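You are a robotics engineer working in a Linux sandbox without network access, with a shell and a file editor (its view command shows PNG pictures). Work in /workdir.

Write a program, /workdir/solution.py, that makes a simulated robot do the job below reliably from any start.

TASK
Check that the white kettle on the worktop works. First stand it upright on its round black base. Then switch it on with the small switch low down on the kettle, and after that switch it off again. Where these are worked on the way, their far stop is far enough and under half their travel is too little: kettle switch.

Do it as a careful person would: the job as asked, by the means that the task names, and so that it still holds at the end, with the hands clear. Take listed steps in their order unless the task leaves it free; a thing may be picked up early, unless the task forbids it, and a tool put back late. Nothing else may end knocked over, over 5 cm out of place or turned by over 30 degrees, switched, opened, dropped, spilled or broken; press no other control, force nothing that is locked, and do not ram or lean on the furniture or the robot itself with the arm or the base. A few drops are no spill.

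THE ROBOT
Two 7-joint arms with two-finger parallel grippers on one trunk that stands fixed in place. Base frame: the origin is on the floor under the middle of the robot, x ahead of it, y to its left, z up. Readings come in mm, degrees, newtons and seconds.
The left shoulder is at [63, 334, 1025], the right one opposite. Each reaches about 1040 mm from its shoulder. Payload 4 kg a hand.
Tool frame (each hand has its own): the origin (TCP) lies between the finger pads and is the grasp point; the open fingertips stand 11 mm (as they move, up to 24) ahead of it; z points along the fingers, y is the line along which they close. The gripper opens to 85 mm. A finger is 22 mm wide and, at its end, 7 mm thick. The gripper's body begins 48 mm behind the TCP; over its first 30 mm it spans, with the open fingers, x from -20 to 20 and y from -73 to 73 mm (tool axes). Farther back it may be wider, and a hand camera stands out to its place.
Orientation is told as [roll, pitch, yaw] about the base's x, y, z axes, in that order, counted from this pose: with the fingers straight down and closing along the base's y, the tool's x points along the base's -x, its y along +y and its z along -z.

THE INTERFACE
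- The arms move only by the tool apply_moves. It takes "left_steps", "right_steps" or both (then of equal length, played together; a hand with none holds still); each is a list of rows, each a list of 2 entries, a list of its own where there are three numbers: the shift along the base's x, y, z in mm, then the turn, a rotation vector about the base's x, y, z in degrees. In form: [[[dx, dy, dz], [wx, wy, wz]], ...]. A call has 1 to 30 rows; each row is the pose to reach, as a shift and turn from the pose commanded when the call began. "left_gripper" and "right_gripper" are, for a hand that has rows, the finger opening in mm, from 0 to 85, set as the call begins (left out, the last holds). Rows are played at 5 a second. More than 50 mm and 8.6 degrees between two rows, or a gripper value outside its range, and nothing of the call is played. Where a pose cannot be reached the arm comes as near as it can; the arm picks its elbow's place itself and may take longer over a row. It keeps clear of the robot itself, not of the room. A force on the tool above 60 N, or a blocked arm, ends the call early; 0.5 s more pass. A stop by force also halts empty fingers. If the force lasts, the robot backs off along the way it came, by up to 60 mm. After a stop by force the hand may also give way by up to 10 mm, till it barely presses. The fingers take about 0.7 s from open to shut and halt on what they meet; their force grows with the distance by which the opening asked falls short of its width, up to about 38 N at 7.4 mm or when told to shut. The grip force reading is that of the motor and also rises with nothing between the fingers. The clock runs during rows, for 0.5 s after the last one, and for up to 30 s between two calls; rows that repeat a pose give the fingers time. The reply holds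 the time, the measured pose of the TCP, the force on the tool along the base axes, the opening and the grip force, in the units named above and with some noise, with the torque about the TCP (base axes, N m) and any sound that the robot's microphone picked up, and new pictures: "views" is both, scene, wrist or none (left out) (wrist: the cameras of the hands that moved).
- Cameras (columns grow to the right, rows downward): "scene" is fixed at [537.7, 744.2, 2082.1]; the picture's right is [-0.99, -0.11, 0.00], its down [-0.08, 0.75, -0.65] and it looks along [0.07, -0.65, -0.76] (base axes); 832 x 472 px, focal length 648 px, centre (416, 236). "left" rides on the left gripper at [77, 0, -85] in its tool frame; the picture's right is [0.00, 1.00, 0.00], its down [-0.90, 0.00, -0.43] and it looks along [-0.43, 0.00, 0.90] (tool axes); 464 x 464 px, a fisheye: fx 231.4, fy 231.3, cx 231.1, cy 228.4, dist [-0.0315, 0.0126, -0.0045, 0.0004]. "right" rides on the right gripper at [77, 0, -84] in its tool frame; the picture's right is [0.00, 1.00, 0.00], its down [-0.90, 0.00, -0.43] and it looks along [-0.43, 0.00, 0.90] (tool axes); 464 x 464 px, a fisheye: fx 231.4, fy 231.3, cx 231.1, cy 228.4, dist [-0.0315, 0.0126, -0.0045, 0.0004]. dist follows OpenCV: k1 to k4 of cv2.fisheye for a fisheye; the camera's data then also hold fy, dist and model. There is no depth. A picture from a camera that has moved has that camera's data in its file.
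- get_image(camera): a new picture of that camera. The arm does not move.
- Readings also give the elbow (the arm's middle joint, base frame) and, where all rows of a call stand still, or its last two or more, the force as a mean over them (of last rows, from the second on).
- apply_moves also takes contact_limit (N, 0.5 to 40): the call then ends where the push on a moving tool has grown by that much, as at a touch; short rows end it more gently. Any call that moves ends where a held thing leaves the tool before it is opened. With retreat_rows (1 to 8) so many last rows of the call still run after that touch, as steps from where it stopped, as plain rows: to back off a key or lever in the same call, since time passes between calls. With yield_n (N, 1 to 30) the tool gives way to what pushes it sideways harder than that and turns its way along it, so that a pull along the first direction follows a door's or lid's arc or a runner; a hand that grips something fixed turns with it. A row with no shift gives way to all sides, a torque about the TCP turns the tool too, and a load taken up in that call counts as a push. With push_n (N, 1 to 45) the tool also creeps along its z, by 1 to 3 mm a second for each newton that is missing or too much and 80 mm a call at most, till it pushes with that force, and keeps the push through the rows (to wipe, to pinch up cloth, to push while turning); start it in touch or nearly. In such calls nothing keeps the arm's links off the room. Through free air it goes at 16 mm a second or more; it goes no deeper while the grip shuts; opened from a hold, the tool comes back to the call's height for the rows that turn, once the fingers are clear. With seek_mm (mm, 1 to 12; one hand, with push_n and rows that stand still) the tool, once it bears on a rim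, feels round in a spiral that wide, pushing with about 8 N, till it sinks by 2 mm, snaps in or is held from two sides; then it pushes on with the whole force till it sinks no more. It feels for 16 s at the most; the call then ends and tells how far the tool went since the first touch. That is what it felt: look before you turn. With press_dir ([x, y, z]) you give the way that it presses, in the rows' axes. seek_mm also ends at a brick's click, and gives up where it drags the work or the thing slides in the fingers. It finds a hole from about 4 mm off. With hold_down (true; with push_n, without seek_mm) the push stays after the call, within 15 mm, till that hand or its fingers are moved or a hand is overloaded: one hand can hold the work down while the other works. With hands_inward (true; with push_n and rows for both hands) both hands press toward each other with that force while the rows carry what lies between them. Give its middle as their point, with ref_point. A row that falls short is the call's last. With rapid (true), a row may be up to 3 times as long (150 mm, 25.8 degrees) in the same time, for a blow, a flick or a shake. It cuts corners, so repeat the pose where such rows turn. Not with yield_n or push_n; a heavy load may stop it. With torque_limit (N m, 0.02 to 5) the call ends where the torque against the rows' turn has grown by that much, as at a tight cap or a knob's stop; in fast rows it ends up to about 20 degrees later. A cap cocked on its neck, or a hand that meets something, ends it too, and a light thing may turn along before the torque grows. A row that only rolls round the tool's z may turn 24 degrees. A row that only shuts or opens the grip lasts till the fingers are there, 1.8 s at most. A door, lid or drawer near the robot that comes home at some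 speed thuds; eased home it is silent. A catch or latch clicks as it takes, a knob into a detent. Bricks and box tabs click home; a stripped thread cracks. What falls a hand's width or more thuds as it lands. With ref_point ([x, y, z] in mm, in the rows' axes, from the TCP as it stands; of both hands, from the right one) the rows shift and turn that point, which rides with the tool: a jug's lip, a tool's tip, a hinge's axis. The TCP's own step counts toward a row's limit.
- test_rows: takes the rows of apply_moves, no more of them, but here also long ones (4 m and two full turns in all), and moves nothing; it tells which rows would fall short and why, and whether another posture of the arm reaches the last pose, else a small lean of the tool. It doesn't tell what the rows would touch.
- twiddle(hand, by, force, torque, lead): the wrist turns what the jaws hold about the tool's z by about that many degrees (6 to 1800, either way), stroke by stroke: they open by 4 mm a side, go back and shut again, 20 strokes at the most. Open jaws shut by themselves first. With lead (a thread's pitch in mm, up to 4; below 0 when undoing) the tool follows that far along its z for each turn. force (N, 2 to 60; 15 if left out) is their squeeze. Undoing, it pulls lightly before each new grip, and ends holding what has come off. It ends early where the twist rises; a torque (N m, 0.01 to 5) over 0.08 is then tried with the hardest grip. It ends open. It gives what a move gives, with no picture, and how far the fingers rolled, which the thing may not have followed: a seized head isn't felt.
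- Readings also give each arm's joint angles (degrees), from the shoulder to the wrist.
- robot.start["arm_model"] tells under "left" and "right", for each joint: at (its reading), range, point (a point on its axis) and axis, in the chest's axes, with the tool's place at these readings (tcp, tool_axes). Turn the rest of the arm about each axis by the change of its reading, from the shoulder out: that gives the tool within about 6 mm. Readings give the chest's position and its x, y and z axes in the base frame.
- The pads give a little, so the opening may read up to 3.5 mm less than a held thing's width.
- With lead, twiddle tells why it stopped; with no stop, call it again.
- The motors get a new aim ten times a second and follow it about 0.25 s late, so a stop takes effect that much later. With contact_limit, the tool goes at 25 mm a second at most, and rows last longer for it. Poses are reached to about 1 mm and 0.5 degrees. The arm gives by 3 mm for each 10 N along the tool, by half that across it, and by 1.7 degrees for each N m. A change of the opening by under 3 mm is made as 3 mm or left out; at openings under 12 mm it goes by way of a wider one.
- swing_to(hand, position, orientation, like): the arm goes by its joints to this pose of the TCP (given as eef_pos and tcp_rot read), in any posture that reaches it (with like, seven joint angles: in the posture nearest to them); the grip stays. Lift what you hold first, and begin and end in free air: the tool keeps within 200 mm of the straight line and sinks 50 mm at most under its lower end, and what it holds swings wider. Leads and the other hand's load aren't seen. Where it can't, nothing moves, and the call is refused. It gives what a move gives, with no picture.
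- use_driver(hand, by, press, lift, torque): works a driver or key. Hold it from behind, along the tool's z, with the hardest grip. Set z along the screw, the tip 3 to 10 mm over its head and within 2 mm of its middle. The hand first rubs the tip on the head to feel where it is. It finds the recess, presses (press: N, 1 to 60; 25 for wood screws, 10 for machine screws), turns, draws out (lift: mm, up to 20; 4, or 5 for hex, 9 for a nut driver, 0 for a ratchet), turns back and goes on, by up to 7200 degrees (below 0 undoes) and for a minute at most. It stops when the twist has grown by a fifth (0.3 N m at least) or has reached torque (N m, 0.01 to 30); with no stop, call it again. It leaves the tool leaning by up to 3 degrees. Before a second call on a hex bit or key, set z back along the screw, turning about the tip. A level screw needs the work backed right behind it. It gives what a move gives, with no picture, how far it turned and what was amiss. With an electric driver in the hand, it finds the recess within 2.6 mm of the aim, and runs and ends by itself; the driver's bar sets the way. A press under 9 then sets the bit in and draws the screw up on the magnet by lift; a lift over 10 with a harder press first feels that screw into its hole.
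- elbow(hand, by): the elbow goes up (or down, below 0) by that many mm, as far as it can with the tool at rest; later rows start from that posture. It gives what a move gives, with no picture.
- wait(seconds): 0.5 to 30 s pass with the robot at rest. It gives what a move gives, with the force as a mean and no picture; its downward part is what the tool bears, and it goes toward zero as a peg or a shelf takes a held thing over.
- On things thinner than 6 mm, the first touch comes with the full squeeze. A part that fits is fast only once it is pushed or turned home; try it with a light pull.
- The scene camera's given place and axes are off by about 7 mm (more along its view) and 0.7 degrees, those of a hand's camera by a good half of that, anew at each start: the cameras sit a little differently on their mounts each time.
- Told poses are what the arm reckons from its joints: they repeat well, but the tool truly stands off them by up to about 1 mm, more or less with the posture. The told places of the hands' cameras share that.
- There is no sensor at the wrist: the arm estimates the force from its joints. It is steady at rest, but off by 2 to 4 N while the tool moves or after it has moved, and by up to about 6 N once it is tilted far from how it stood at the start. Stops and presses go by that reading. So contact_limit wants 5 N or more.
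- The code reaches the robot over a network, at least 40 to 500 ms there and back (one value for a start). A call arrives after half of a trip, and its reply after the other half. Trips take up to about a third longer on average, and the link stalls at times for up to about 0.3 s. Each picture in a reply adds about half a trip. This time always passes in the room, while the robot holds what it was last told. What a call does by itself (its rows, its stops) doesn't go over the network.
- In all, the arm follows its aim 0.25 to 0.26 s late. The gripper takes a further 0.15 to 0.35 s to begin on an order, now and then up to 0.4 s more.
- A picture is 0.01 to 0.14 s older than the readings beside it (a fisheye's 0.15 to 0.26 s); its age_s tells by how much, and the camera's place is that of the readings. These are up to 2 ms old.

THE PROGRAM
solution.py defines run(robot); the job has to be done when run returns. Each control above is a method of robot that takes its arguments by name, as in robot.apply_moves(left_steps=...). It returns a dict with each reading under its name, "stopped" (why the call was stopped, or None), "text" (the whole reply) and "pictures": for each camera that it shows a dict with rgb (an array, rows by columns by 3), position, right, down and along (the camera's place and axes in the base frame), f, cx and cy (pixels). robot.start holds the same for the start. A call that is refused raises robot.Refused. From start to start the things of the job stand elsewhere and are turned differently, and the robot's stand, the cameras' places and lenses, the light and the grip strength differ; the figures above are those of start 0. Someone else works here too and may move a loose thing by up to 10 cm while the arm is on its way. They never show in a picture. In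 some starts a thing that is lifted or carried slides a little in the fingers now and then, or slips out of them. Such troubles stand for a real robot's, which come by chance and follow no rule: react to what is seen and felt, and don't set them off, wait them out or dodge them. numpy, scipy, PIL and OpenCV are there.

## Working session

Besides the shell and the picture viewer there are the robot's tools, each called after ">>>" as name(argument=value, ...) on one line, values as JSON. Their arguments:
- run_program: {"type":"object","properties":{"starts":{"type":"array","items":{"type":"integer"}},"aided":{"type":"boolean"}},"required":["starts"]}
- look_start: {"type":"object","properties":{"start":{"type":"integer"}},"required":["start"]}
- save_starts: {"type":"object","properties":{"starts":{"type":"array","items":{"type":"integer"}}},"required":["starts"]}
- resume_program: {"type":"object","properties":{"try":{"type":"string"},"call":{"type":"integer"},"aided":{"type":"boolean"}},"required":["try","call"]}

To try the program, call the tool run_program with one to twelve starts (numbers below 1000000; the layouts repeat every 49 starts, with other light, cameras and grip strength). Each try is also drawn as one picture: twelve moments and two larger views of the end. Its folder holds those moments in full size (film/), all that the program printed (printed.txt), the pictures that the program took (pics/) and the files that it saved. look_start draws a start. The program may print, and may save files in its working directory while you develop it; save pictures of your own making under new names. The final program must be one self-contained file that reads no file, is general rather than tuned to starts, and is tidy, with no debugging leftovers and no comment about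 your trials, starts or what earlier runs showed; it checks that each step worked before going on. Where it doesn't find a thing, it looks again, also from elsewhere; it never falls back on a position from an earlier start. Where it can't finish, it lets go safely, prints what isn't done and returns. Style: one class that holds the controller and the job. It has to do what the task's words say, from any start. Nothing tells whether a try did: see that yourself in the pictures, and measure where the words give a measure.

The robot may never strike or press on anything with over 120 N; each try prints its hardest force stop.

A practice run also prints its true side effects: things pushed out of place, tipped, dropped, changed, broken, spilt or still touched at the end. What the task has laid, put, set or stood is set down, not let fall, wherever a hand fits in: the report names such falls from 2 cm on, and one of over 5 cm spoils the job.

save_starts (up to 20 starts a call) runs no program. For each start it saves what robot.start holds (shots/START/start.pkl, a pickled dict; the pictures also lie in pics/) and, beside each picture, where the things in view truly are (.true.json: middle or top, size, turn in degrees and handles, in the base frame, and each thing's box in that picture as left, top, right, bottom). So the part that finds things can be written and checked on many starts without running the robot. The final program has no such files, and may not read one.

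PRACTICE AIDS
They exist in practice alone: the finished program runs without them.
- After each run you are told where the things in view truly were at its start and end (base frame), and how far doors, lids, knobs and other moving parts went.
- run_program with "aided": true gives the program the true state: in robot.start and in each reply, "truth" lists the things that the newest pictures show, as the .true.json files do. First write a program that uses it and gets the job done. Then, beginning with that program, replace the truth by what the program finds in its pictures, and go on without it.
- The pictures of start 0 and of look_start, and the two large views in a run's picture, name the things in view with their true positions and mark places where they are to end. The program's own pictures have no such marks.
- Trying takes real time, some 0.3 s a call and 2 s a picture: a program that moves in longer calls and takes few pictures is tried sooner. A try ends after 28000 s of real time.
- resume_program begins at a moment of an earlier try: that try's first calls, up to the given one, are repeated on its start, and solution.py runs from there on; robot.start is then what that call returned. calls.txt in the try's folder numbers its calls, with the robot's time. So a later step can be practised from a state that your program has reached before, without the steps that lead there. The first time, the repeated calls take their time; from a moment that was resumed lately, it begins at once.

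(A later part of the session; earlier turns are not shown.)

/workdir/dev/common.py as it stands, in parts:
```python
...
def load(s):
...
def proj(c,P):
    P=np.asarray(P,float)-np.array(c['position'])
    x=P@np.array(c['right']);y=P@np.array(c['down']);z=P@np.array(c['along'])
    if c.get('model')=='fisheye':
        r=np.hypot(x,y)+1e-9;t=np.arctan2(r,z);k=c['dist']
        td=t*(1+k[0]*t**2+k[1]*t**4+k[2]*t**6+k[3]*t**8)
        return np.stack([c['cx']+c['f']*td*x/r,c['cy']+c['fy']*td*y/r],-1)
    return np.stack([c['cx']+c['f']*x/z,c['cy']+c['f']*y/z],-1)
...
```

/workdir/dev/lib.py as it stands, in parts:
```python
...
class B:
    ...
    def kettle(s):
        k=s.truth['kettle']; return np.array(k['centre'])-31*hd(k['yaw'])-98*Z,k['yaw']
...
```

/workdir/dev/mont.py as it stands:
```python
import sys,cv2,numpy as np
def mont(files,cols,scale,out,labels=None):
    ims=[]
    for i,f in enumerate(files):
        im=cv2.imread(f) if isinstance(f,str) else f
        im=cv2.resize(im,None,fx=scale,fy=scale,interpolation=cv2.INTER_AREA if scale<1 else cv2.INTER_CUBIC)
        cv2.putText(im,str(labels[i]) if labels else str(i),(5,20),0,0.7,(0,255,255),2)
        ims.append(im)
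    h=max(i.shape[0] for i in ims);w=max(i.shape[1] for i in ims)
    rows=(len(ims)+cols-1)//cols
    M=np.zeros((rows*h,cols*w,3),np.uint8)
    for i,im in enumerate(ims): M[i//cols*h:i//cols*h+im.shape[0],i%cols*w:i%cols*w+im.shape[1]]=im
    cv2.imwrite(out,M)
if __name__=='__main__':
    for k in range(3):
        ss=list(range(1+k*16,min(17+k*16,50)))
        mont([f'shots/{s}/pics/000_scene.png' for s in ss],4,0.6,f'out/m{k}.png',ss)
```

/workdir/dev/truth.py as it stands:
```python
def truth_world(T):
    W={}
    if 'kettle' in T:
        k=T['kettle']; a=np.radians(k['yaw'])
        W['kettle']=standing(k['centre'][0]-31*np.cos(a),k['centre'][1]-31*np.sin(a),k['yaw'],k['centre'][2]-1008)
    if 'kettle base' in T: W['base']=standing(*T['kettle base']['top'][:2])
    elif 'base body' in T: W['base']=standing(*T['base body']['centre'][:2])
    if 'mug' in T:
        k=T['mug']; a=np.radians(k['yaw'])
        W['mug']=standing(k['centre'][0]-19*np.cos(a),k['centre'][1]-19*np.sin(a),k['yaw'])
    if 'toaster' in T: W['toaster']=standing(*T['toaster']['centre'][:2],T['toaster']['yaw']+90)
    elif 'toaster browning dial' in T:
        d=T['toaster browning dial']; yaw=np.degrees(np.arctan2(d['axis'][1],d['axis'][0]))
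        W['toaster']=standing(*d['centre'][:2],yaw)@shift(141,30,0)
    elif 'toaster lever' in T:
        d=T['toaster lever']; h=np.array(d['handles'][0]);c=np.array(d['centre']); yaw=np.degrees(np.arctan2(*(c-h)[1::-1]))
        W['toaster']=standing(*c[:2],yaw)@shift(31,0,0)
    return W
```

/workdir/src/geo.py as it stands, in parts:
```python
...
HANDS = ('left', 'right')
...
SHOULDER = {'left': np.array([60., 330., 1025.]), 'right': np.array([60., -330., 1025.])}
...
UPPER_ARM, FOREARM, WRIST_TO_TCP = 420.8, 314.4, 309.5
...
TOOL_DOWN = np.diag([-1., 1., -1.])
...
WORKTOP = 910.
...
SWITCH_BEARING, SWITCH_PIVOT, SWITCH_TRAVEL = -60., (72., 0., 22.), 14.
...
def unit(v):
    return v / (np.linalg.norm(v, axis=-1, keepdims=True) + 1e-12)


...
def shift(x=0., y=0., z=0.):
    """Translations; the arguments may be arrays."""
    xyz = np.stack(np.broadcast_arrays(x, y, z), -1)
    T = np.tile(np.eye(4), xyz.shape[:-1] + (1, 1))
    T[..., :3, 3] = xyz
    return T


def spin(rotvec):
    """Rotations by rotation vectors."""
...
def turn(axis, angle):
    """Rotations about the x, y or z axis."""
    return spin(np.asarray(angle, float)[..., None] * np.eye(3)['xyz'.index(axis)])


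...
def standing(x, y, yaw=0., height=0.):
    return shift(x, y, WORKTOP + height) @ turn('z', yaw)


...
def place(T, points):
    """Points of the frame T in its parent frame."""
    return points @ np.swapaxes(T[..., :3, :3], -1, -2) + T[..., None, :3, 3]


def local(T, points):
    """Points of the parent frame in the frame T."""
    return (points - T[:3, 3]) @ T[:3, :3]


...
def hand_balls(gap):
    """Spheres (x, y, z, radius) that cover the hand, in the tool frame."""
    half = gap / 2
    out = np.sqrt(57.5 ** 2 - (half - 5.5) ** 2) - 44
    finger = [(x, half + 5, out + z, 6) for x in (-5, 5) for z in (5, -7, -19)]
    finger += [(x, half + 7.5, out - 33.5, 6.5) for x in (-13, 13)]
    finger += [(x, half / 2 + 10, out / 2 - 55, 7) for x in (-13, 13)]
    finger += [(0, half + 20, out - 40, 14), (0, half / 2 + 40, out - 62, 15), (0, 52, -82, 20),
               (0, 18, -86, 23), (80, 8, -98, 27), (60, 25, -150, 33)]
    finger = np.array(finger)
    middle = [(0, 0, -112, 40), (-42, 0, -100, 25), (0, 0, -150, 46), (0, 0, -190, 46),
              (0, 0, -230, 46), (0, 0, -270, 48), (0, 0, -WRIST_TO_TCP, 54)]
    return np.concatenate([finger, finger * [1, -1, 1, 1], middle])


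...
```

View /workdir/out/a.png

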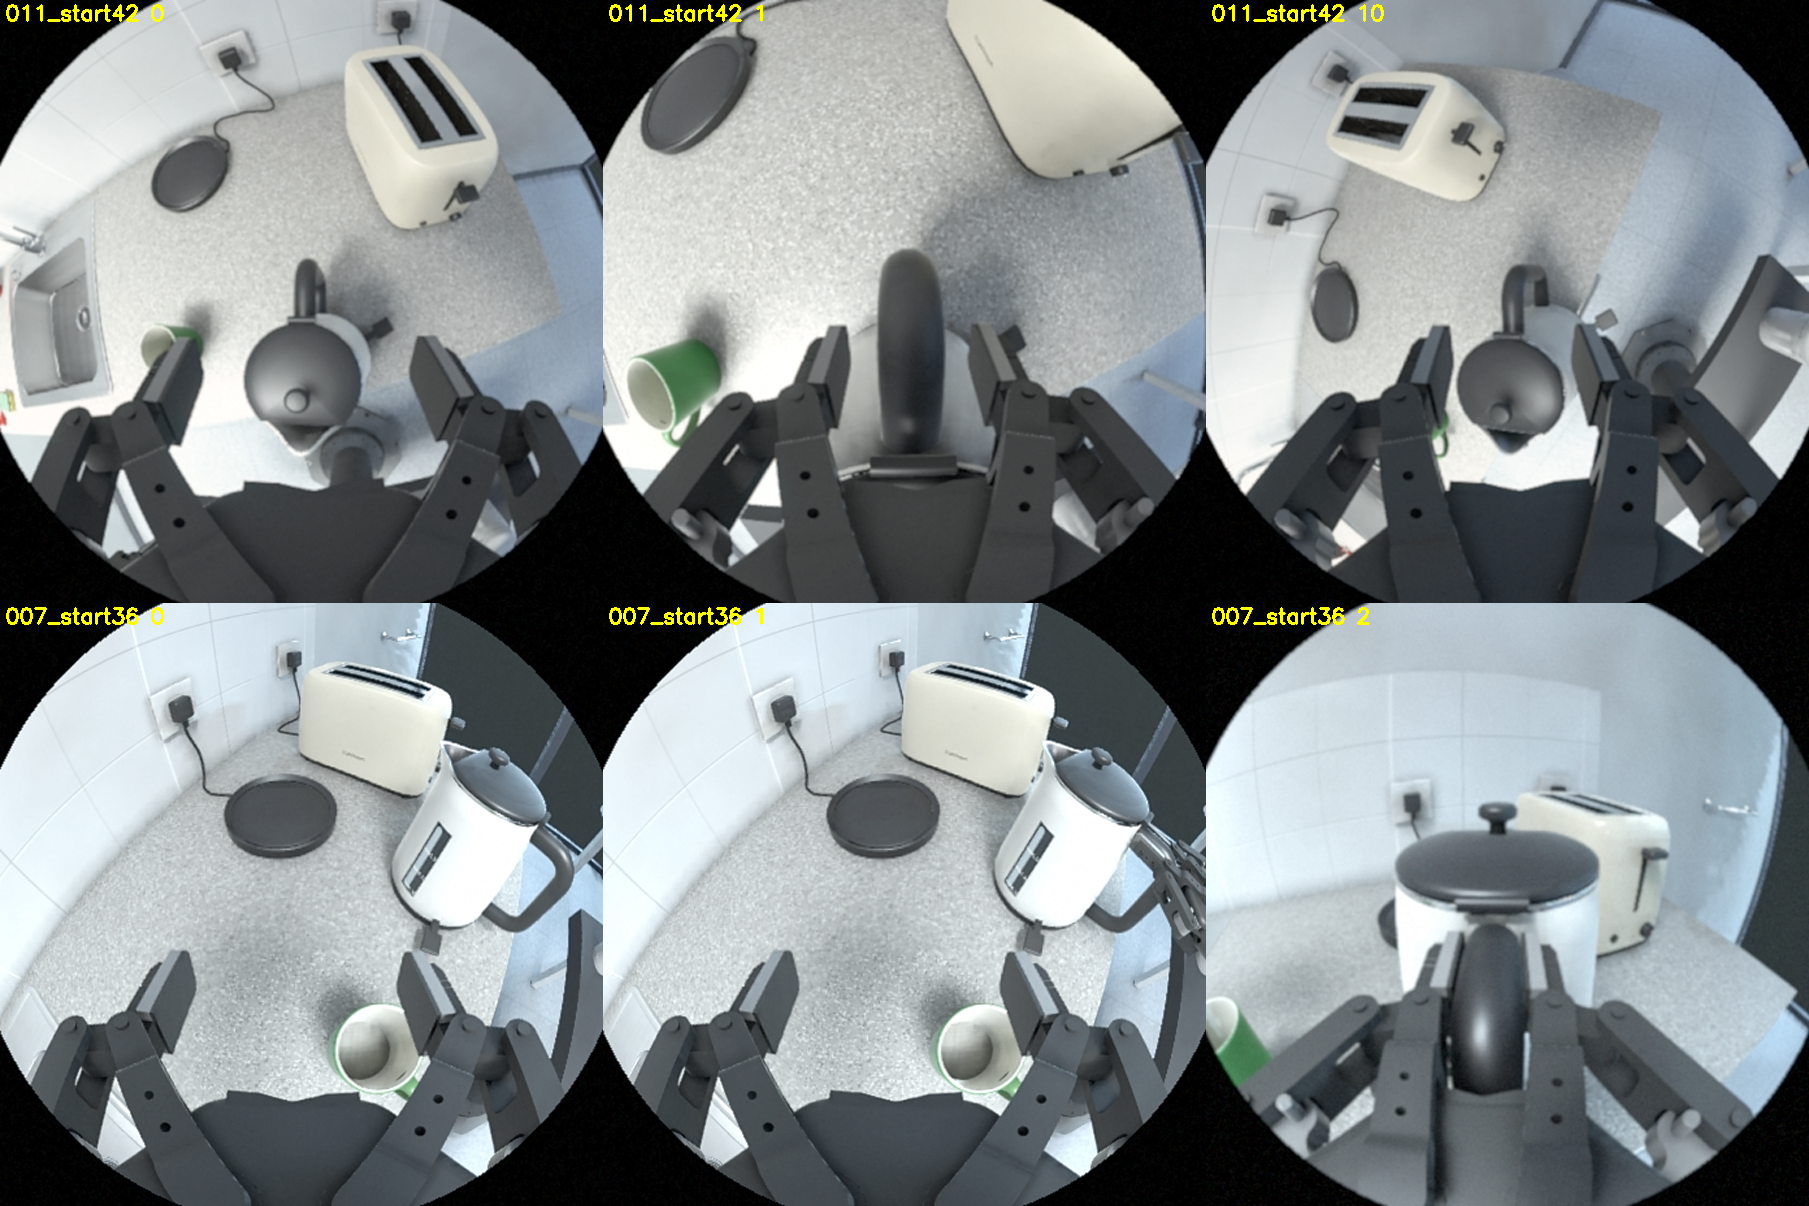

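```bash
cd /workdir; cat > src/see.py <<'E'


# ---------------------------------------------------------------- what the things look like

DARK, LIGHT, PLAIN, UNKNOWN = range(4)
CAMERAS = ('scene', 'left', 'right')
MOUNT_SPREAD = np.array([[7, 7, 12, .6, .6, .6, .3], [3.5, 3.5, 3.5, .4, .4, .4, .3], [3.5, 3.5, 3.5, .4, .4, .4, .3]])
VIEW_SPREAD = np.array([.7, .7, .7, .08, .08, .08])
GRID_X, GRID_Y, GRID_STEP = np.arange(200., 1250., 4.), np.arange(-900., 1100., 4.), 4.

SHAPE = dict(foot=78., foot_h=10., lid=61., lid_z0=196., lid_z1=201., lid_cut=-40., dome=210., knob=10., knob_z=225., knob_x=-15.,
             top_z=180., top_r=121., low_r=125., low_z=48., tube=12., bend=26., bend2=24., wide=12.,
             p0=94., p1=122., pw=12.5, pz0=18., pz1=26., base=89.5, base_top=89.5, base_h=23., body=77.)


def ring(radius, z, x=0., count=48):
    angle = np.radians(np.arange(count) * 360 / count)
    return np.stack([x + radius * np.cos(angle), radius * np.sin(angle), np.full(count, z)], -1)


def block(xs, ys, zs):
    return np.array([(x, y, z) for x in xs for y in ys for z in zs], float)


def kettle_pieces(switch=0., S=SHAPE):
    """Convex pieces (tone, corner points) of the kettle."""
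    lid = np.concatenate([ring(S['lid'], S['lid_z0']), ring(S['lid'] - 1, S['lid_z1']), ring(30, S['dome'])])
    lid[:, 0] = np.maximum(lid[:, 0], S['lid_cut'])
    hinge = turn('z', SWITCH_BEARING) @ shift(*SWITCH_PIVOT) @ turn('y', switch) @ shift(*-np.array(SWITCH_PIVOT))
    pieces = [(DARK, np.concatenate([ring(S['foot'], 1), ring(S['foot'], S['foot_h'])])),
              (LIGHT, np.concatenate([ring(S['body'], S['foot_h']), ring(61, 195)])),
              (UNKNOWN, np.array([(-80, 0, 197), (-38, 48, 197), (-38, -48, 197), (-55, 0, 185)], float)),
              (DARK, lid),
              (DARK, np.concatenate([ring(S['knob'], S['knob_z'] + dz, S['knob_x'], 16) for dz in (-3, 3)])),
              (UNKNOWN, block((55, 66), (-20, 20), (194, 201))),
              (UNKNOWN, place(turn('z', -110), np.concatenate([block([75], (-13, 13), [35]), block([65], (-13, 13), [150])]))),
              (DARK, place(hinge, block((S['p0'], S['p1']), (-S['pw'], S['pw']), (S['pz0'], S['pz1'])))),
              (UNKNOWN, place(hinge, block((76, 92), (-5, 5), (19, 25))))]
    bend = np.radians(np.linspace(0, 90, 5))
    spine = np.concatenate([[(66, S['top_z'])],
                            np.stack([S['top_r'] - S['bend'] * (1 - np.sin(bend)), S['top_z'] - S['bend'] * (1 - np.cos(bend))], -1),
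                            np.stack([S['low_r'] - S['bend2'] * (1 - np.cos(bend)), S['low_z'] + S['bend2'] * (1 - np.sin(bend))], -1),
                            [(78, S['low_z'])]])
    heading = np.degrees(np.unwrap(np.arctan2(*np.gradient(spine, axis=0).T)))
    heading = np.array([90, 90, 112.5, 135, 157.5, 178, 180, 202.5, 225, 247.5, 270, 270])
    hoops = place(shift(spine[:, 0], 0, spine[:, 1]) @ turn('y', heading), ring(1, 0, count=20) * [S['tube'], S['wide'], 1])
    return pieces + [(DARK, np.concatenate(pair)) for pair in zip(hoops, hoops[1:])]


def pieces_of(name, switch, S=SHAPE):
    if name == 'kettle':
        return kettle_pieces(switch, S)
    if name == 'base':
        return [(DARK, np.concatenate([ring(S['base'], 1), ring(S['base_top'], S['base_h'])]))]
    if name == 'mug':
        return [(UNKNOWN, np.concatenate([ring(46, 0, count=12), ring(46, 98, count=12)]))]
    return [(PLAIN, block((-135, 135), (-85, 85), (0, 190)))]


def patch(xs, ys, z, weight):
    """Marks (x, y, z, weight) that cover a rectangle."""
    spots = block(np.arange(xs[0], xs[1] + 1, 3.), np.arange(ys[0], ys[1] + 1, 3.), [z])
    return np.column_stack([spots, np.full(len(spots), weight / len(spots))])


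def band(radii, z, weight, arc=(0, 360)):
    """Marks that cover a part of a ring."""
    spots = np.array([(r * np.cos(a), r * np.sin(a), z) for r in np.arange(radii[0], radii[1] + 1, 3.)
                      for a in np.radians(np.arange(arc[0], arc[1], 150 / max(r, 5)))])
    return np.column_stack([spots, np.full(len(spots), weight / len(spots))])


def template(name):
    """The tint to look for, the yaws to try and the marks: tinted where the weight is positive."""
    if name == 'kettle':
        paddle = np.concatenate([patch((98, 118), (-8, 8), 24, .15), patch((98, 128), (20, 29), 24, -.075),
                                 patch((98, 128), (-29, -20), 24, -.075)])
        paddle[:, :3] = place(turn('z', SWITCH_BEARING), paddle[:, :3])
        return 'dark', np.arange(0, 360, 8), np.concatenate([
            band((0, 54), 202, .55), band((70, 80), 202, -.55, (30, 150)) * [1, 1, 1, .5],
            band((70, 80), 202, -.55, (210, 330)) * [1, 1, 1, .5], patch((76, 118), (-6, 6), 180, .3),
            patch((76, 118), (21, 30), 180, -.15), patch((76, 118), (-30, -21), 180, -.15), paddle])
    if name == 'base':
        return 'dark', [0], np.concatenate([band((55, 82), 18, 1), band((103, 115), 18, -1)])
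    if name == 'mug':
        return 'green', np.arange(0, 360, 20), np.concatenate([
            band((0, 39), 25, .8), band((90, 105), 25, -.8), patch((54, 72), (-3, 3), 65, .2)])
    slots = [patch((-72, 72), (y - 7, y + 7), 188, .5) for y in (-25, 25)]
    rims = [patch((-90, 90), (y - 6, y + 6), 188, -.3) for y in (-64, 64)]
    ends = [patch((x - 6, x + 6), (-36, 36), 188, -.15) for x in (-108, 108)]
    return 'dark', np.arange(-90, 90, 6), np.concatenate(slots + rims + ends + [patch((-72, 72), (-3, 3), 188, -.1)])


# ---------------------------------------------------------------- pictures

def pixels(view, p):
    """Where points of the camera's frame appear in the picture."""
    lens = view['lens']
    if lens.get('model') != 'fisheye':
        return p[..., :2] / np.maximum(p[..., 2:], 1) * lens['f'] + (lens['cx'], lens['cy'])
    off = np.linalg.norm(p[..., :2], axis=-1, keepdims=True) + 1e-9
    angle = np.minimum(np.arctan2(off, p[..., 2:]), 1.6)
    angle = angle * np.polyval(list(lens['dist'])[::-1] + [1], angle ** 2)
    return p[..., :2] / off * angle * (lens['f'], lens['fy']) + (lens['cx'], lens['cy'])


def sample(image, spots, outside=0, smooth=True):
    flat = spots.reshape(len(spots), -1, 2).astype(np.float32)
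    values = cv2.remap(image, flat, None, cv2.INTER_LINEAR if smooth else cv2.INTER_NEAREST,
                       borderMode=cv2.BORDER_CONSTANT, borderValue=outside)
    return values.reshape(spots.shape[:-1])


def nudged(T, change):
    return T @ shift(*change[:3]) @ spin(change[3:6])


def make_view(camera, picture, mount, robot_balls):
    """A picture with its camera's pose, its tints and a mask of where the robot hides nothing."""
    told = np.eye(4)
    told[:3] = np.array([picture[key] for key in ('right', 'down', 'along', 'position')]).T
    told[:3, :3] = Rotation.from_matrix(told[:3, :3]).as_matrix()
    rgb = picture['rgb'].astype(np.float32)
    view = {'camera': camera, 'lens': picture, 'told': told, 'pose': nudged(told, mount),
            'gray': cv2.GaussianBlur(rgb.mean(2), (0, 0), 0.6)}
    free = np.ones(rgb.shape[:2], np.uint8)
    if picture.get('model') == 'fisheye':
        free = cv2.circle(0 * free, (int(picture['cx']), int(picture['cy'])), int(1.04 * picture['f']), 1, -1)
    for centre, radius in zip(local(view['pose'], robot_balls[:, :3]), robot_balls[:, 3] + 2):
        distance = np.linalg.norm(centre)
        if centre[2] > 0 and distance > radius + 15:
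            across = unit(np.cross(centre, (0.1, 1, 0)))
            rim = ring(radius * distance / np.sqrt(distance ** 2 - radius ** 2), 0, count=12)
            rim = centre + rim[:, :1] * across + rim[:, 1:2] * np.cross(unit(centre), across)
            cv2.fillPoly(free, [np.clip(pixels(view, rim), -3000, 3000).round().astype(np.int32)], 0)
    view['free'] = free
    view['level'] = level = np.percentile(view['gray'][free > 0], 60) if free.any() else 255.
    soft = cv2.GaussianBlur(rgb, (0, 0), 1.)
    green = (soft[..., 1] - np.maximum(soft[..., 0], soft[..., 2])) / (soft[..., 1] + 20)
    view['green'] = np.clip((green - 0.08) / 0.1, 0, 1)
    view['dark'] = np.clip((0.7 - view['gray'] / level) / 0.3, 0, 1) * (1 - view['green'])
    return view


def outline(view, corners):
    """Points along the outline of a convex piece, in order, some pixels apart."""
    p = local(view['pose'], corners)
    axis = unit(p.mean(0))
    if axis[2] < 0.25 or (p @ axis).min() < 15:
        return None
    across = unit(np.cross((0, 1, 0), axis))
    flat = p @ np.stack([across, np.cross(axis, across)], -1) / (p @ axis)[:, None]
    order = cv2.convexHull((flat * 1000).astype(np.float32), returnPoints=False).ravel()
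    order = np.append(order, order[0])
    run = np.append(0, np.cumsum(np.linalg.norm(np.diff(pixels(view, p[order]), axis=0), axis=1)))
    spots = np.linspace(0, run[-1], int(np.clip(run[-1] / 1.5, 8, 400)), endpoint=False)
    return np.stack([np.interp(spots, run, corners[order, k]) for k in range(3)], -1)


def paint(view, things, switch=0., S=SHAPE):
    """Draws the things' pieces from far to near. Gives the picture of piece numbers and the pieces."""
    pieces = [(name, tone, place(pose, corners), i) for name, pose in things.items()
              for i, (tone, corners) in enumerate(pieces_of(name, switch, S))]
    pieces.sort(key=lambda piece: -np.linalg.norm(piece[2].mean(0) - view['pose'][:3, 3]))
    numbers = np.zeros(view['gray'].shape, np.uint8)
    drawn = [(None, PLAIN, None, 0)]
    for name, tone, corners, i in pieces:
        edge = outline(view, corners)
        if edge is not None:
            polygon = np.clip(pixels(view, local(view['pose'], edge)), -3000, 3000)
            cv2.fillPoly(numbers, [(polygon * 8).round().astype(np.int32)], len(drawn), shift=3)
            drawn.append((name, tone, edge, i))
    return numbers, drawn


def model_edges(view, things, switch, S=SHAPE):
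    """Where dark should meet light: the thing, the point and the way to the light side in the picture."""
    numbers, drawn = paint(view, things, switch, S)
    tones = np.where(view['free'], np.array([piece[1] for piece in drawn], np.uint8)[numbers], np.uint8(UNKNOWN))
    names, points, normals, ids = [], [np.zeros((0, 3))], [np.zeros((0, 2))], []
    for number, (name, tone, edge, i) in enumerate(drawn):
        if tone not in (DARK, LIGHT):
            continue
        spots = pixels(view, local(view['pose'], edge))
        along = unit(np.roll(spots, -1, 0) - np.roll(spots, 1, 0))
        outward = along[:, ::-1] * (1, -1)
        probes = spots[:, None] + np.array([-3.5, -1.5, 2, 4])[:, None] * outward[:, None]
        seen = sample(tones, probes, UNKNOWN, False)
        beyond = (seen[:, 2:] == DARK) if tone == LIGHT else (seen[:, 2:] == LIGHT) | (seen[:, 2:] == PLAIN)
        good = (sample(numbers, probes, 0, False)[:, 1] == number) & (seen[:, :2] == tone).all(1) & beyond.all(1)
        good &= (np.arange(len(good)) % 2 == 0) & ((along * np.roll(along, 1, 0)).sum(1) > 0.9)
        names += [name] * good.sum(); ids += [i] * good.sum()
        points.append(edge[good])
        normals.append(outward[good] * (1 if tone == DARK else -1))
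    view['ids'] = np.array(ids, int)
    return np.array(names, str), np.concatenate(points), np.concatenate(normals)


def find_edges(view, spots, normals, reach):
    """How far along each normal a step from dark to light lies, and how clear it is."""
    steps = np.arange(-reach - 3, reach + 3.1, 0.5)
    sideways = normals[:, None, None, ::-1] * (1, -1) * np.array([-1., 0, 1])[:, None]
    profile = sample(view['gray'], spots[:, None, None] + steps[:, None, None] * normals[:, None, None] + sideways).mean(2)
    slope = (profile[:, 8:-4] - profile[:, 4:-8])
    inner, outer = profile[:, 1:-11], profile[:, 11:-1]
    clear = np.clip((outer - inner) / (outer + 0.1 * view['level']), 0, 1)
    steps = steps[6:-6]
    peak = np.zeros(slope.shape, bool)
    peak[:, 1:-1] = (slope[:, 1:-1] >= slope[:, :-2]) & (slope[:, 1:-1] > slope[:, 2:]) & (slope[:, 1:-1] > 0.04 * view['level'])
    merit = peak * clear * np.sqrt(np.maximum(slope, 0)) * np.exp(-0.5 * (steps / reach) ** 2)
    best, rows = np.clip(merit.argmax(1), 1, len(steps) - 2), np.arange(len(spots))
    before, at, after = (slope[rows, best + k] for k in (-1, 0, 1))
    fine = np.clip(0.25 * (after - before) / np.maximum(2 * at - before - after, 1e-3), -0.25, 0.25)
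    return steps[best] + fine, np.clip((clear[rows, best] - 0.15) / 0.2, 0, 1) * peak[rows, best]


def search(views, name, known, slack, count=1):
    """The likeliest poses of a thing on the worktop, each with its score from 0 to 1."""
    tint, yaws, marks = template(name)
    half = int(np.hypot(marks[:, 0], marks[:, 1]).max() / GRID_STEP) + 2
    total, weight = 0., 0.
    for view in views:
        free = view['free'] * (paint(view, known)[0] == 0)
        layers = {}
        for z in np.unique(marks[:, 2]):
            plane = np.stack(np.broadcast_arrays(GRID_X[:, None], GRID_Y, WORKTOP + z), -1)
            spots = pixels(view, local(view['pose'], plane))
            seen = sample(free, spots, 0, False)
            layers[z] = seen * (sample(view[tint], spots) - 0.5), seen.astype(np.float32)
        scores, shares = [], 0.
        for yaw in yaws:
            cells = (place(turn('z', yaw), marks[:, :3])[:, :2] / GRID_STEP).round().astype(int) + half
            score = 0.
            for z, (values, seen) in layers.items():
                kernel = np.zeros((2 * half + 1,) * 2, np.float32)
                np.add.at(kernel, tuple(cells[marks[:, 2] == z].T), marks[marks[:, 2] == z, 3])
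                score = score + cv2.filter2D(values, -1, kernel, borderType=cv2.BORDER_CONSTANT)
                if yaw == yaws[0]:
                    shares = shares + cv2.filter2D(seen, -1, abs(kernel) / 2, borderType=cv2.BORDER_CONSTANT)
            size = 2 * round(slack[view['camera']] / GRID_STEP) + 1
            scores.append(0.8 * cv2.dilate(score, np.ones((size, size))) + 0.2 * score)
        total, weight = total + np.array(scores), weight + shares
    total = total / (weight + 0.5)
    found = []
    for _ in range(count):
        k, i, j = np.unravel_index(total.argmax(), total.shape)
        found.append((standing(GRID_X[i], GRID_Y[j], yaws[k]), float(total[k, i, j])))
        total[:, max(i - 12, 0):i + 13, max(j - 12, 0):j + 13] = -1
    return found
E
cat > dev/vt.py <<'E'
import sys,time,pickle,json; sys.path.insert(0,'/workdir/dev')
from common import load,mont
warn=__import__('warnings'); warn.filterwarnings('ignore')
for f in ('src/geo.py','src/see.py','dev/truth.py'): exec(compile(open('/workdir/'+f).read(),f,'exec'))
def toolpose(s,h):
    T=np.eye(4); T[:3,3]=s[h+'_eef_pos']; T[:3,:3]=Rotation.from_euler('xyz',s[h+'_tcp_rot'],degrees=True).as_matrix()@TOOL_DOWN; return T
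def body(s):
    B=[]
    for h in HANDS:
        T=toolpose(s,h); b=hand_balls(s[h+'_finger_gap']); B.append(np.column_stack([place(T,b[:,:3]),b[:,3]]))
        w=T[:3,3]-WRIST_TO_TCP*T[:3,2]; e=np.array(s[h+'_elbow'])
        P=np.concatenate([np.linspace(w,e,8),np.linspace(e,SHOULDER[h],9),np.linspace(SHOULDER[h],SHOULDER[h]-[0,0,280],6)])
        B.append(np.column_stack([P,np.full(len(P),55)]))
    return np.concatenate(B)
def draw(v,things,switch=0,scale=2,S=SHAPE):
    im=v['lens']['rgb'][...,::-1].copy(); im[v['free']==0]=(im[v['free']==0]*0.7+[60,0,0]).astype(np.uint8)
    im=cv2.resize(im,None,fx=scale,fy=scale,interpolation=cv2.INTER_CUBIC)
    n,P,N=model_edges(v,things,switch,S); U=pixels(v,local(v['pose'],P))
    for u,nn in zip(U,N):
        a=(u+.5)*scale-.5; cv2.circle(im,tuple((a*8).round().astype(int)),6,(0,0,255),-1,cv2.LINE_AA,3)
    return im
E
cat > /tmp/v.py <<'E'
exec(open('dev/vt.py').read())
ims=[]
for f,ii in (('011_start42',(0,1)),('007_start36',(0,2,13,15))):
    S=pickle.load(open(f'runs/{f}/shots.pkl','rb'))
    for i in ii:
        c,p,T,r=S[i]; v=make_view(c,p,np.zeros(7),body(r)); ims.append(draw(v,truth_world(T),scale=1.4))
mont(ims,3,1,'out/a.png')
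E
python3 /tmp/v.py
```

```text
(no output)
```

View /workdir/out/a.png

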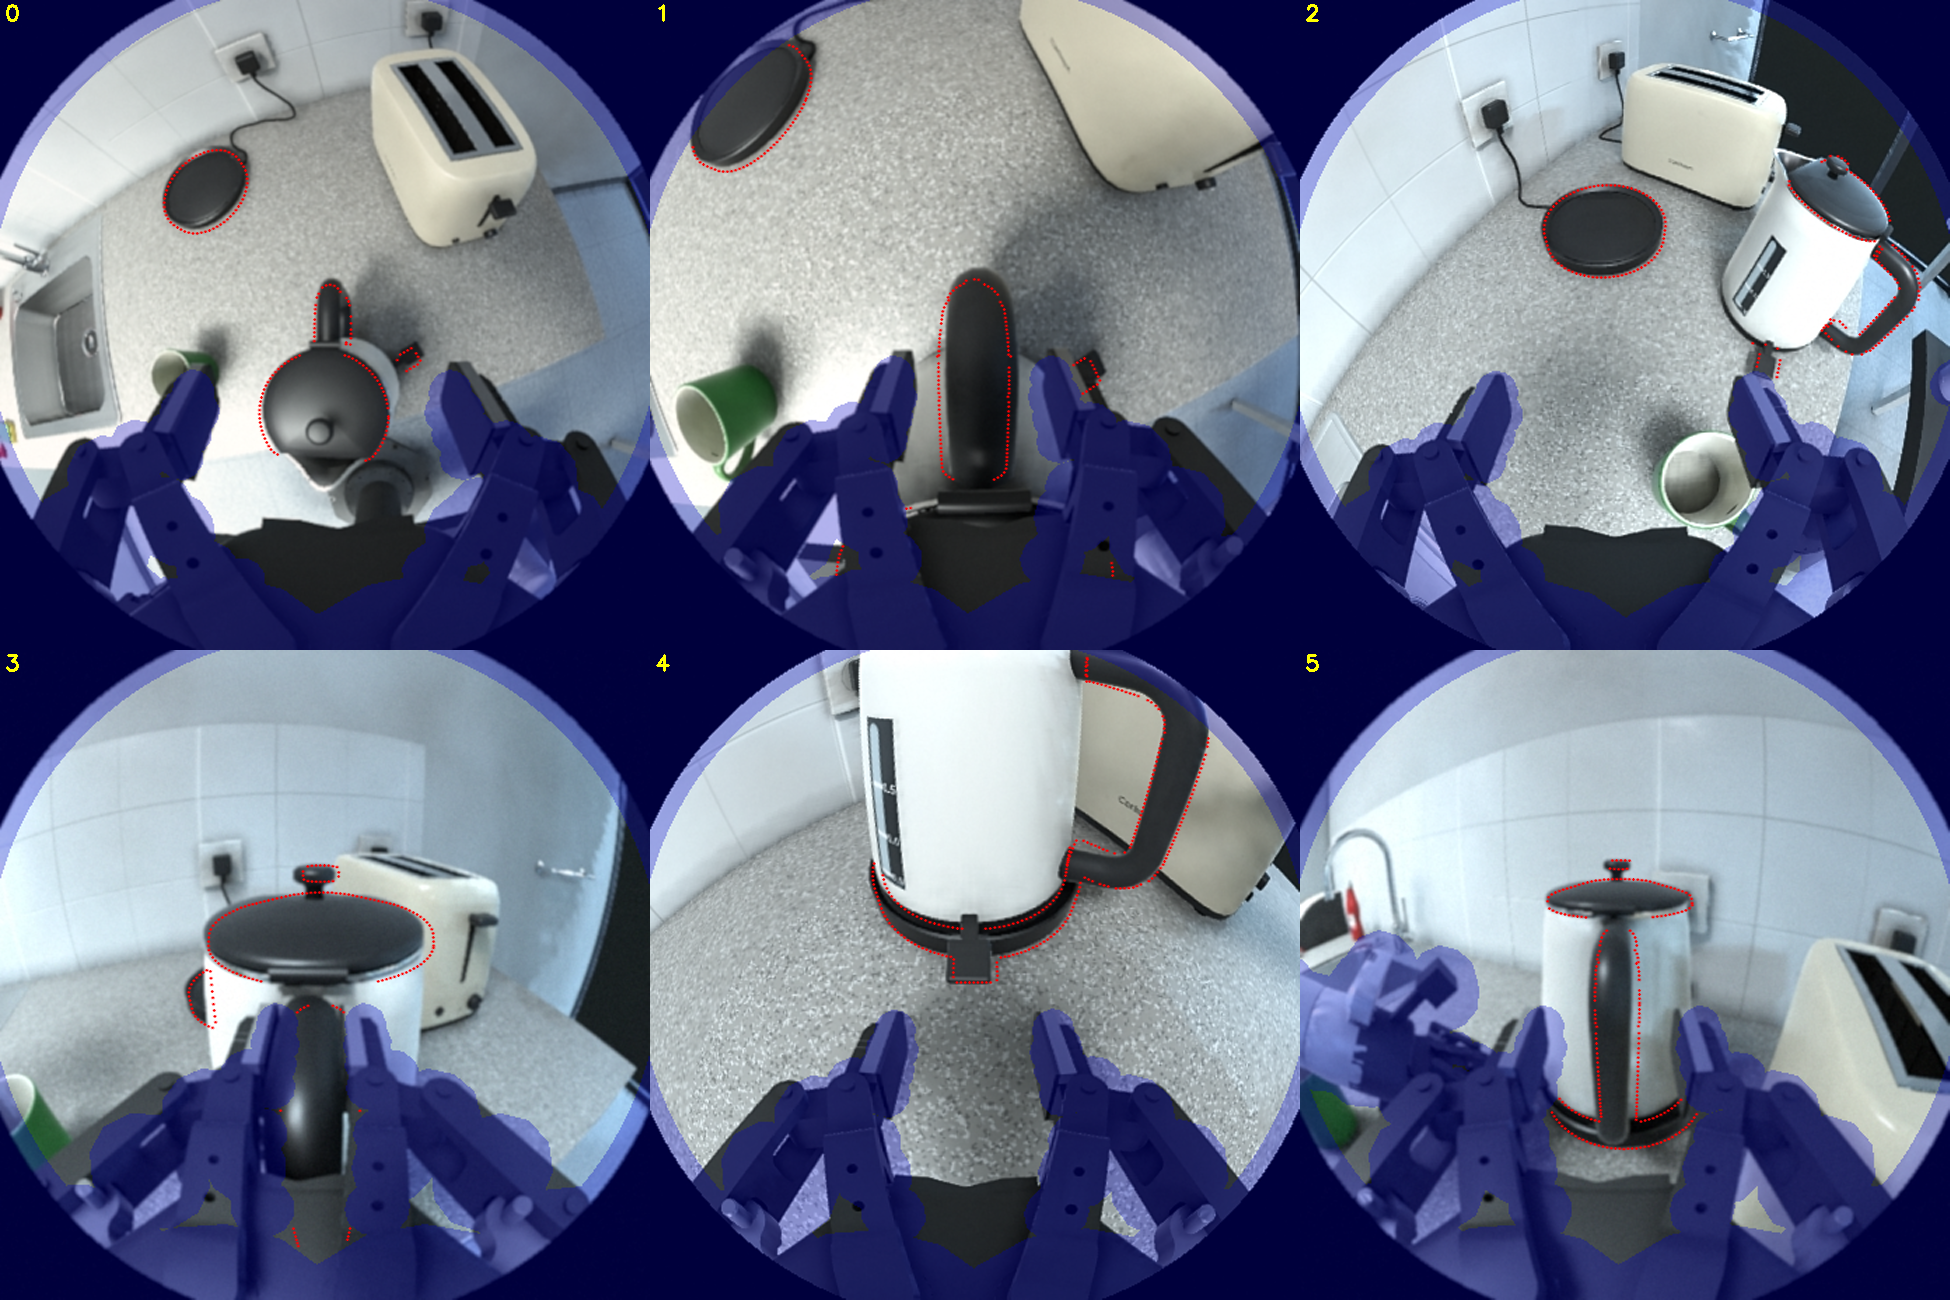

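```bash
cd /workdir; python3 - <<'E'
s=open('src/geo.py').read()
s=s.replace("(0, 18, -86, 23), (80, 8","(-16, 14, -84, 22), (16, 14, -84, 22), (80, 8")
open('src/geo.py','w').write(s)
s=open('src/see.py').read()
s=s.replace("    view['free'] = free\n","    view['free'] = free = cv2.morphologyEx(free, cv2.MORPH_OPEN, np.ones((13, 13)))\n")
open('src/see.py','w').write(s)
E
cat > /tmp/v.py <<'E'
exec(open('dev/vt.py').read())
ims=[]
SEG=np.array([[(-11,42.6,-24),(-11,42.6,9)],[(-9,42.6,11),(9,42.6,11)],[(-37,8,-63),(-37,22,-63)],[(19.5,28,-38),(19.5,14,-55)]])
for s in (30,21,25,5):
    S=pickle.load(open(f'runs/010_start{s}/shots.pkl','rb'))
    c,p,T,r=S[4]; v=make_view(c,p,np.zeros(7),body(r))
    im=cv2.resize((255*(p['rgb'][220:420,40:424,::-1]/255.)**0.6).astype(np.uint8),None,fx=2.5,fy=2.5,interpolation=cv2.INTER_CUBIC)
    for sg in (1,-1):
        for a,b in SEG*[1,sg,1]:
            U=pixels(v,local(v['pose'],place(toolpose(r,c),np.linspace(a,b,8))))
            for u in U: cv2.circle(im,tuple(((u-[40,220]+.5)*2.5-.5).round().astype(int)),2,(0,0,255),-1)
    ims.append(im); print(local(toolpose(r,c),v['told'][:3,3]),p['f'],p['cx'],p['cy'])
mont(ims,2,1,'out/a.png')
E
python3 /tmp/v.py
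```

```text
[ 76.54562779  -0.9188986  -83.13135685] 231.4 231.1 228.4
[ 76.41859547  -1.13106652 -82.89366052] 231.4 231.1 228.4
[ 76.60739558  -1.09819178 -83.09489104] 231.4 231.1 228.4
[ 76.48639092  -0.86811083 -83.39525399] 231.4 231.1 228.4
```

View /workdir/out/a.png

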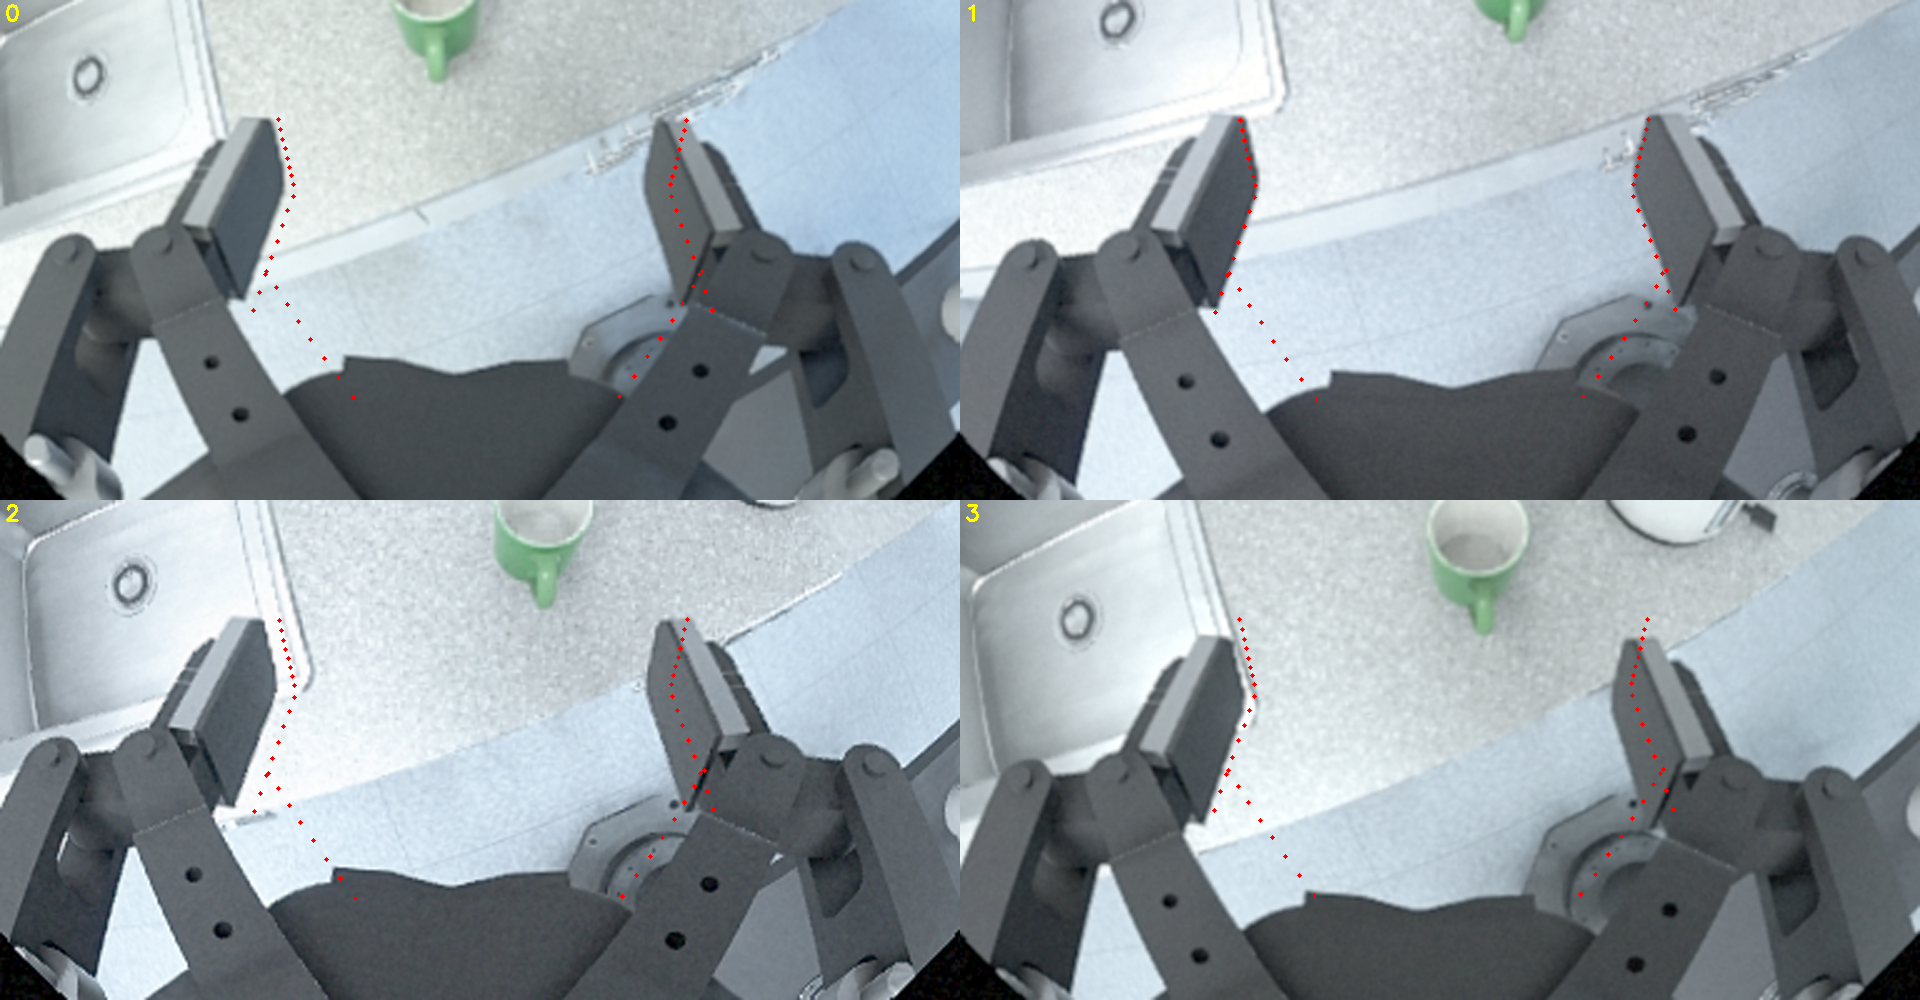

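```bash
cd /workdir; cat >> src/see.py <<'E'


OWN_EDGES = np.array([[(-11, 42.6, 8), (-11, 42.6, -20)], [(8, 42.6, 11), (-8, 42.6, 11)],
                      [(19.5, 35, -42), (19.5, 22, -57)], [(14, 11, -48), (14, 6, -48)]], float)


def own_edges(view, tool, E=None):
    """Points on the outline of the open hand in its own camera, and the way to the light side."""
    E = OWN_EDGES if E is None else E
    points, normals = [], []
    for side in (1, -1):
        for ends in E * (1, side, 1):
            edge = place(tool, np.linspace(*ends, 7))
            along = unit(np.gradient(pixels(view, local(view['pose'], edge)), axis=0))
            points.append(edge)
            normals.append(along[:, ::-1] * (-side, side) * (1 if len(points) % 4 else -1) * (1 if len(points) % 4 != 3 else -1) * (1 if len(points) % 4 in (1, 2) else 1))
    return np.concatenate(points), np.concatenate(normals)
E
cat > /tmp/v.py <<'E'
exec(open('dev/vt.py').read())
S=pickle.load(open(f'runs/010_start21/shots.pkl','rb'))
c,p,T,r=S[4]; v=make_view(c,p,np.zeros(7),body(r)); tool=toolpose(r,c)
from scipy.optimize import least_squares
for uv,x in (((134,347),19.5),((160,381),19.5),((327,347),19.5),((302,381),19.5),((192,369),14),((210,370),14),((236,375),14),((262,369),14),((281,368),14)):
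    f=lambda a: pixels(v,local(v['pose'],place(tool,np.array([[x,a[0],a[1]]]))))[0]-uv
    print(uv,least_squares(f,[0,-50]).x.round(1))
E
python3 /tmp/v.py
```

```text
(134, 347) [-30.3 -46. ]
(160, 381) [-19.8 -56.4]
(327, 347) [ 27.4 -46. ]
(302, 381) [ 17.3 -56.4]
(192, 369) [-12.7 -48.4]
(210, 370) [ -7.4 -48.4]
(236, 375) [  0.2 -50. ]
(262, 369) [  7.9 -48.2]
(281, 368) [ 13.6 -48.3]
```

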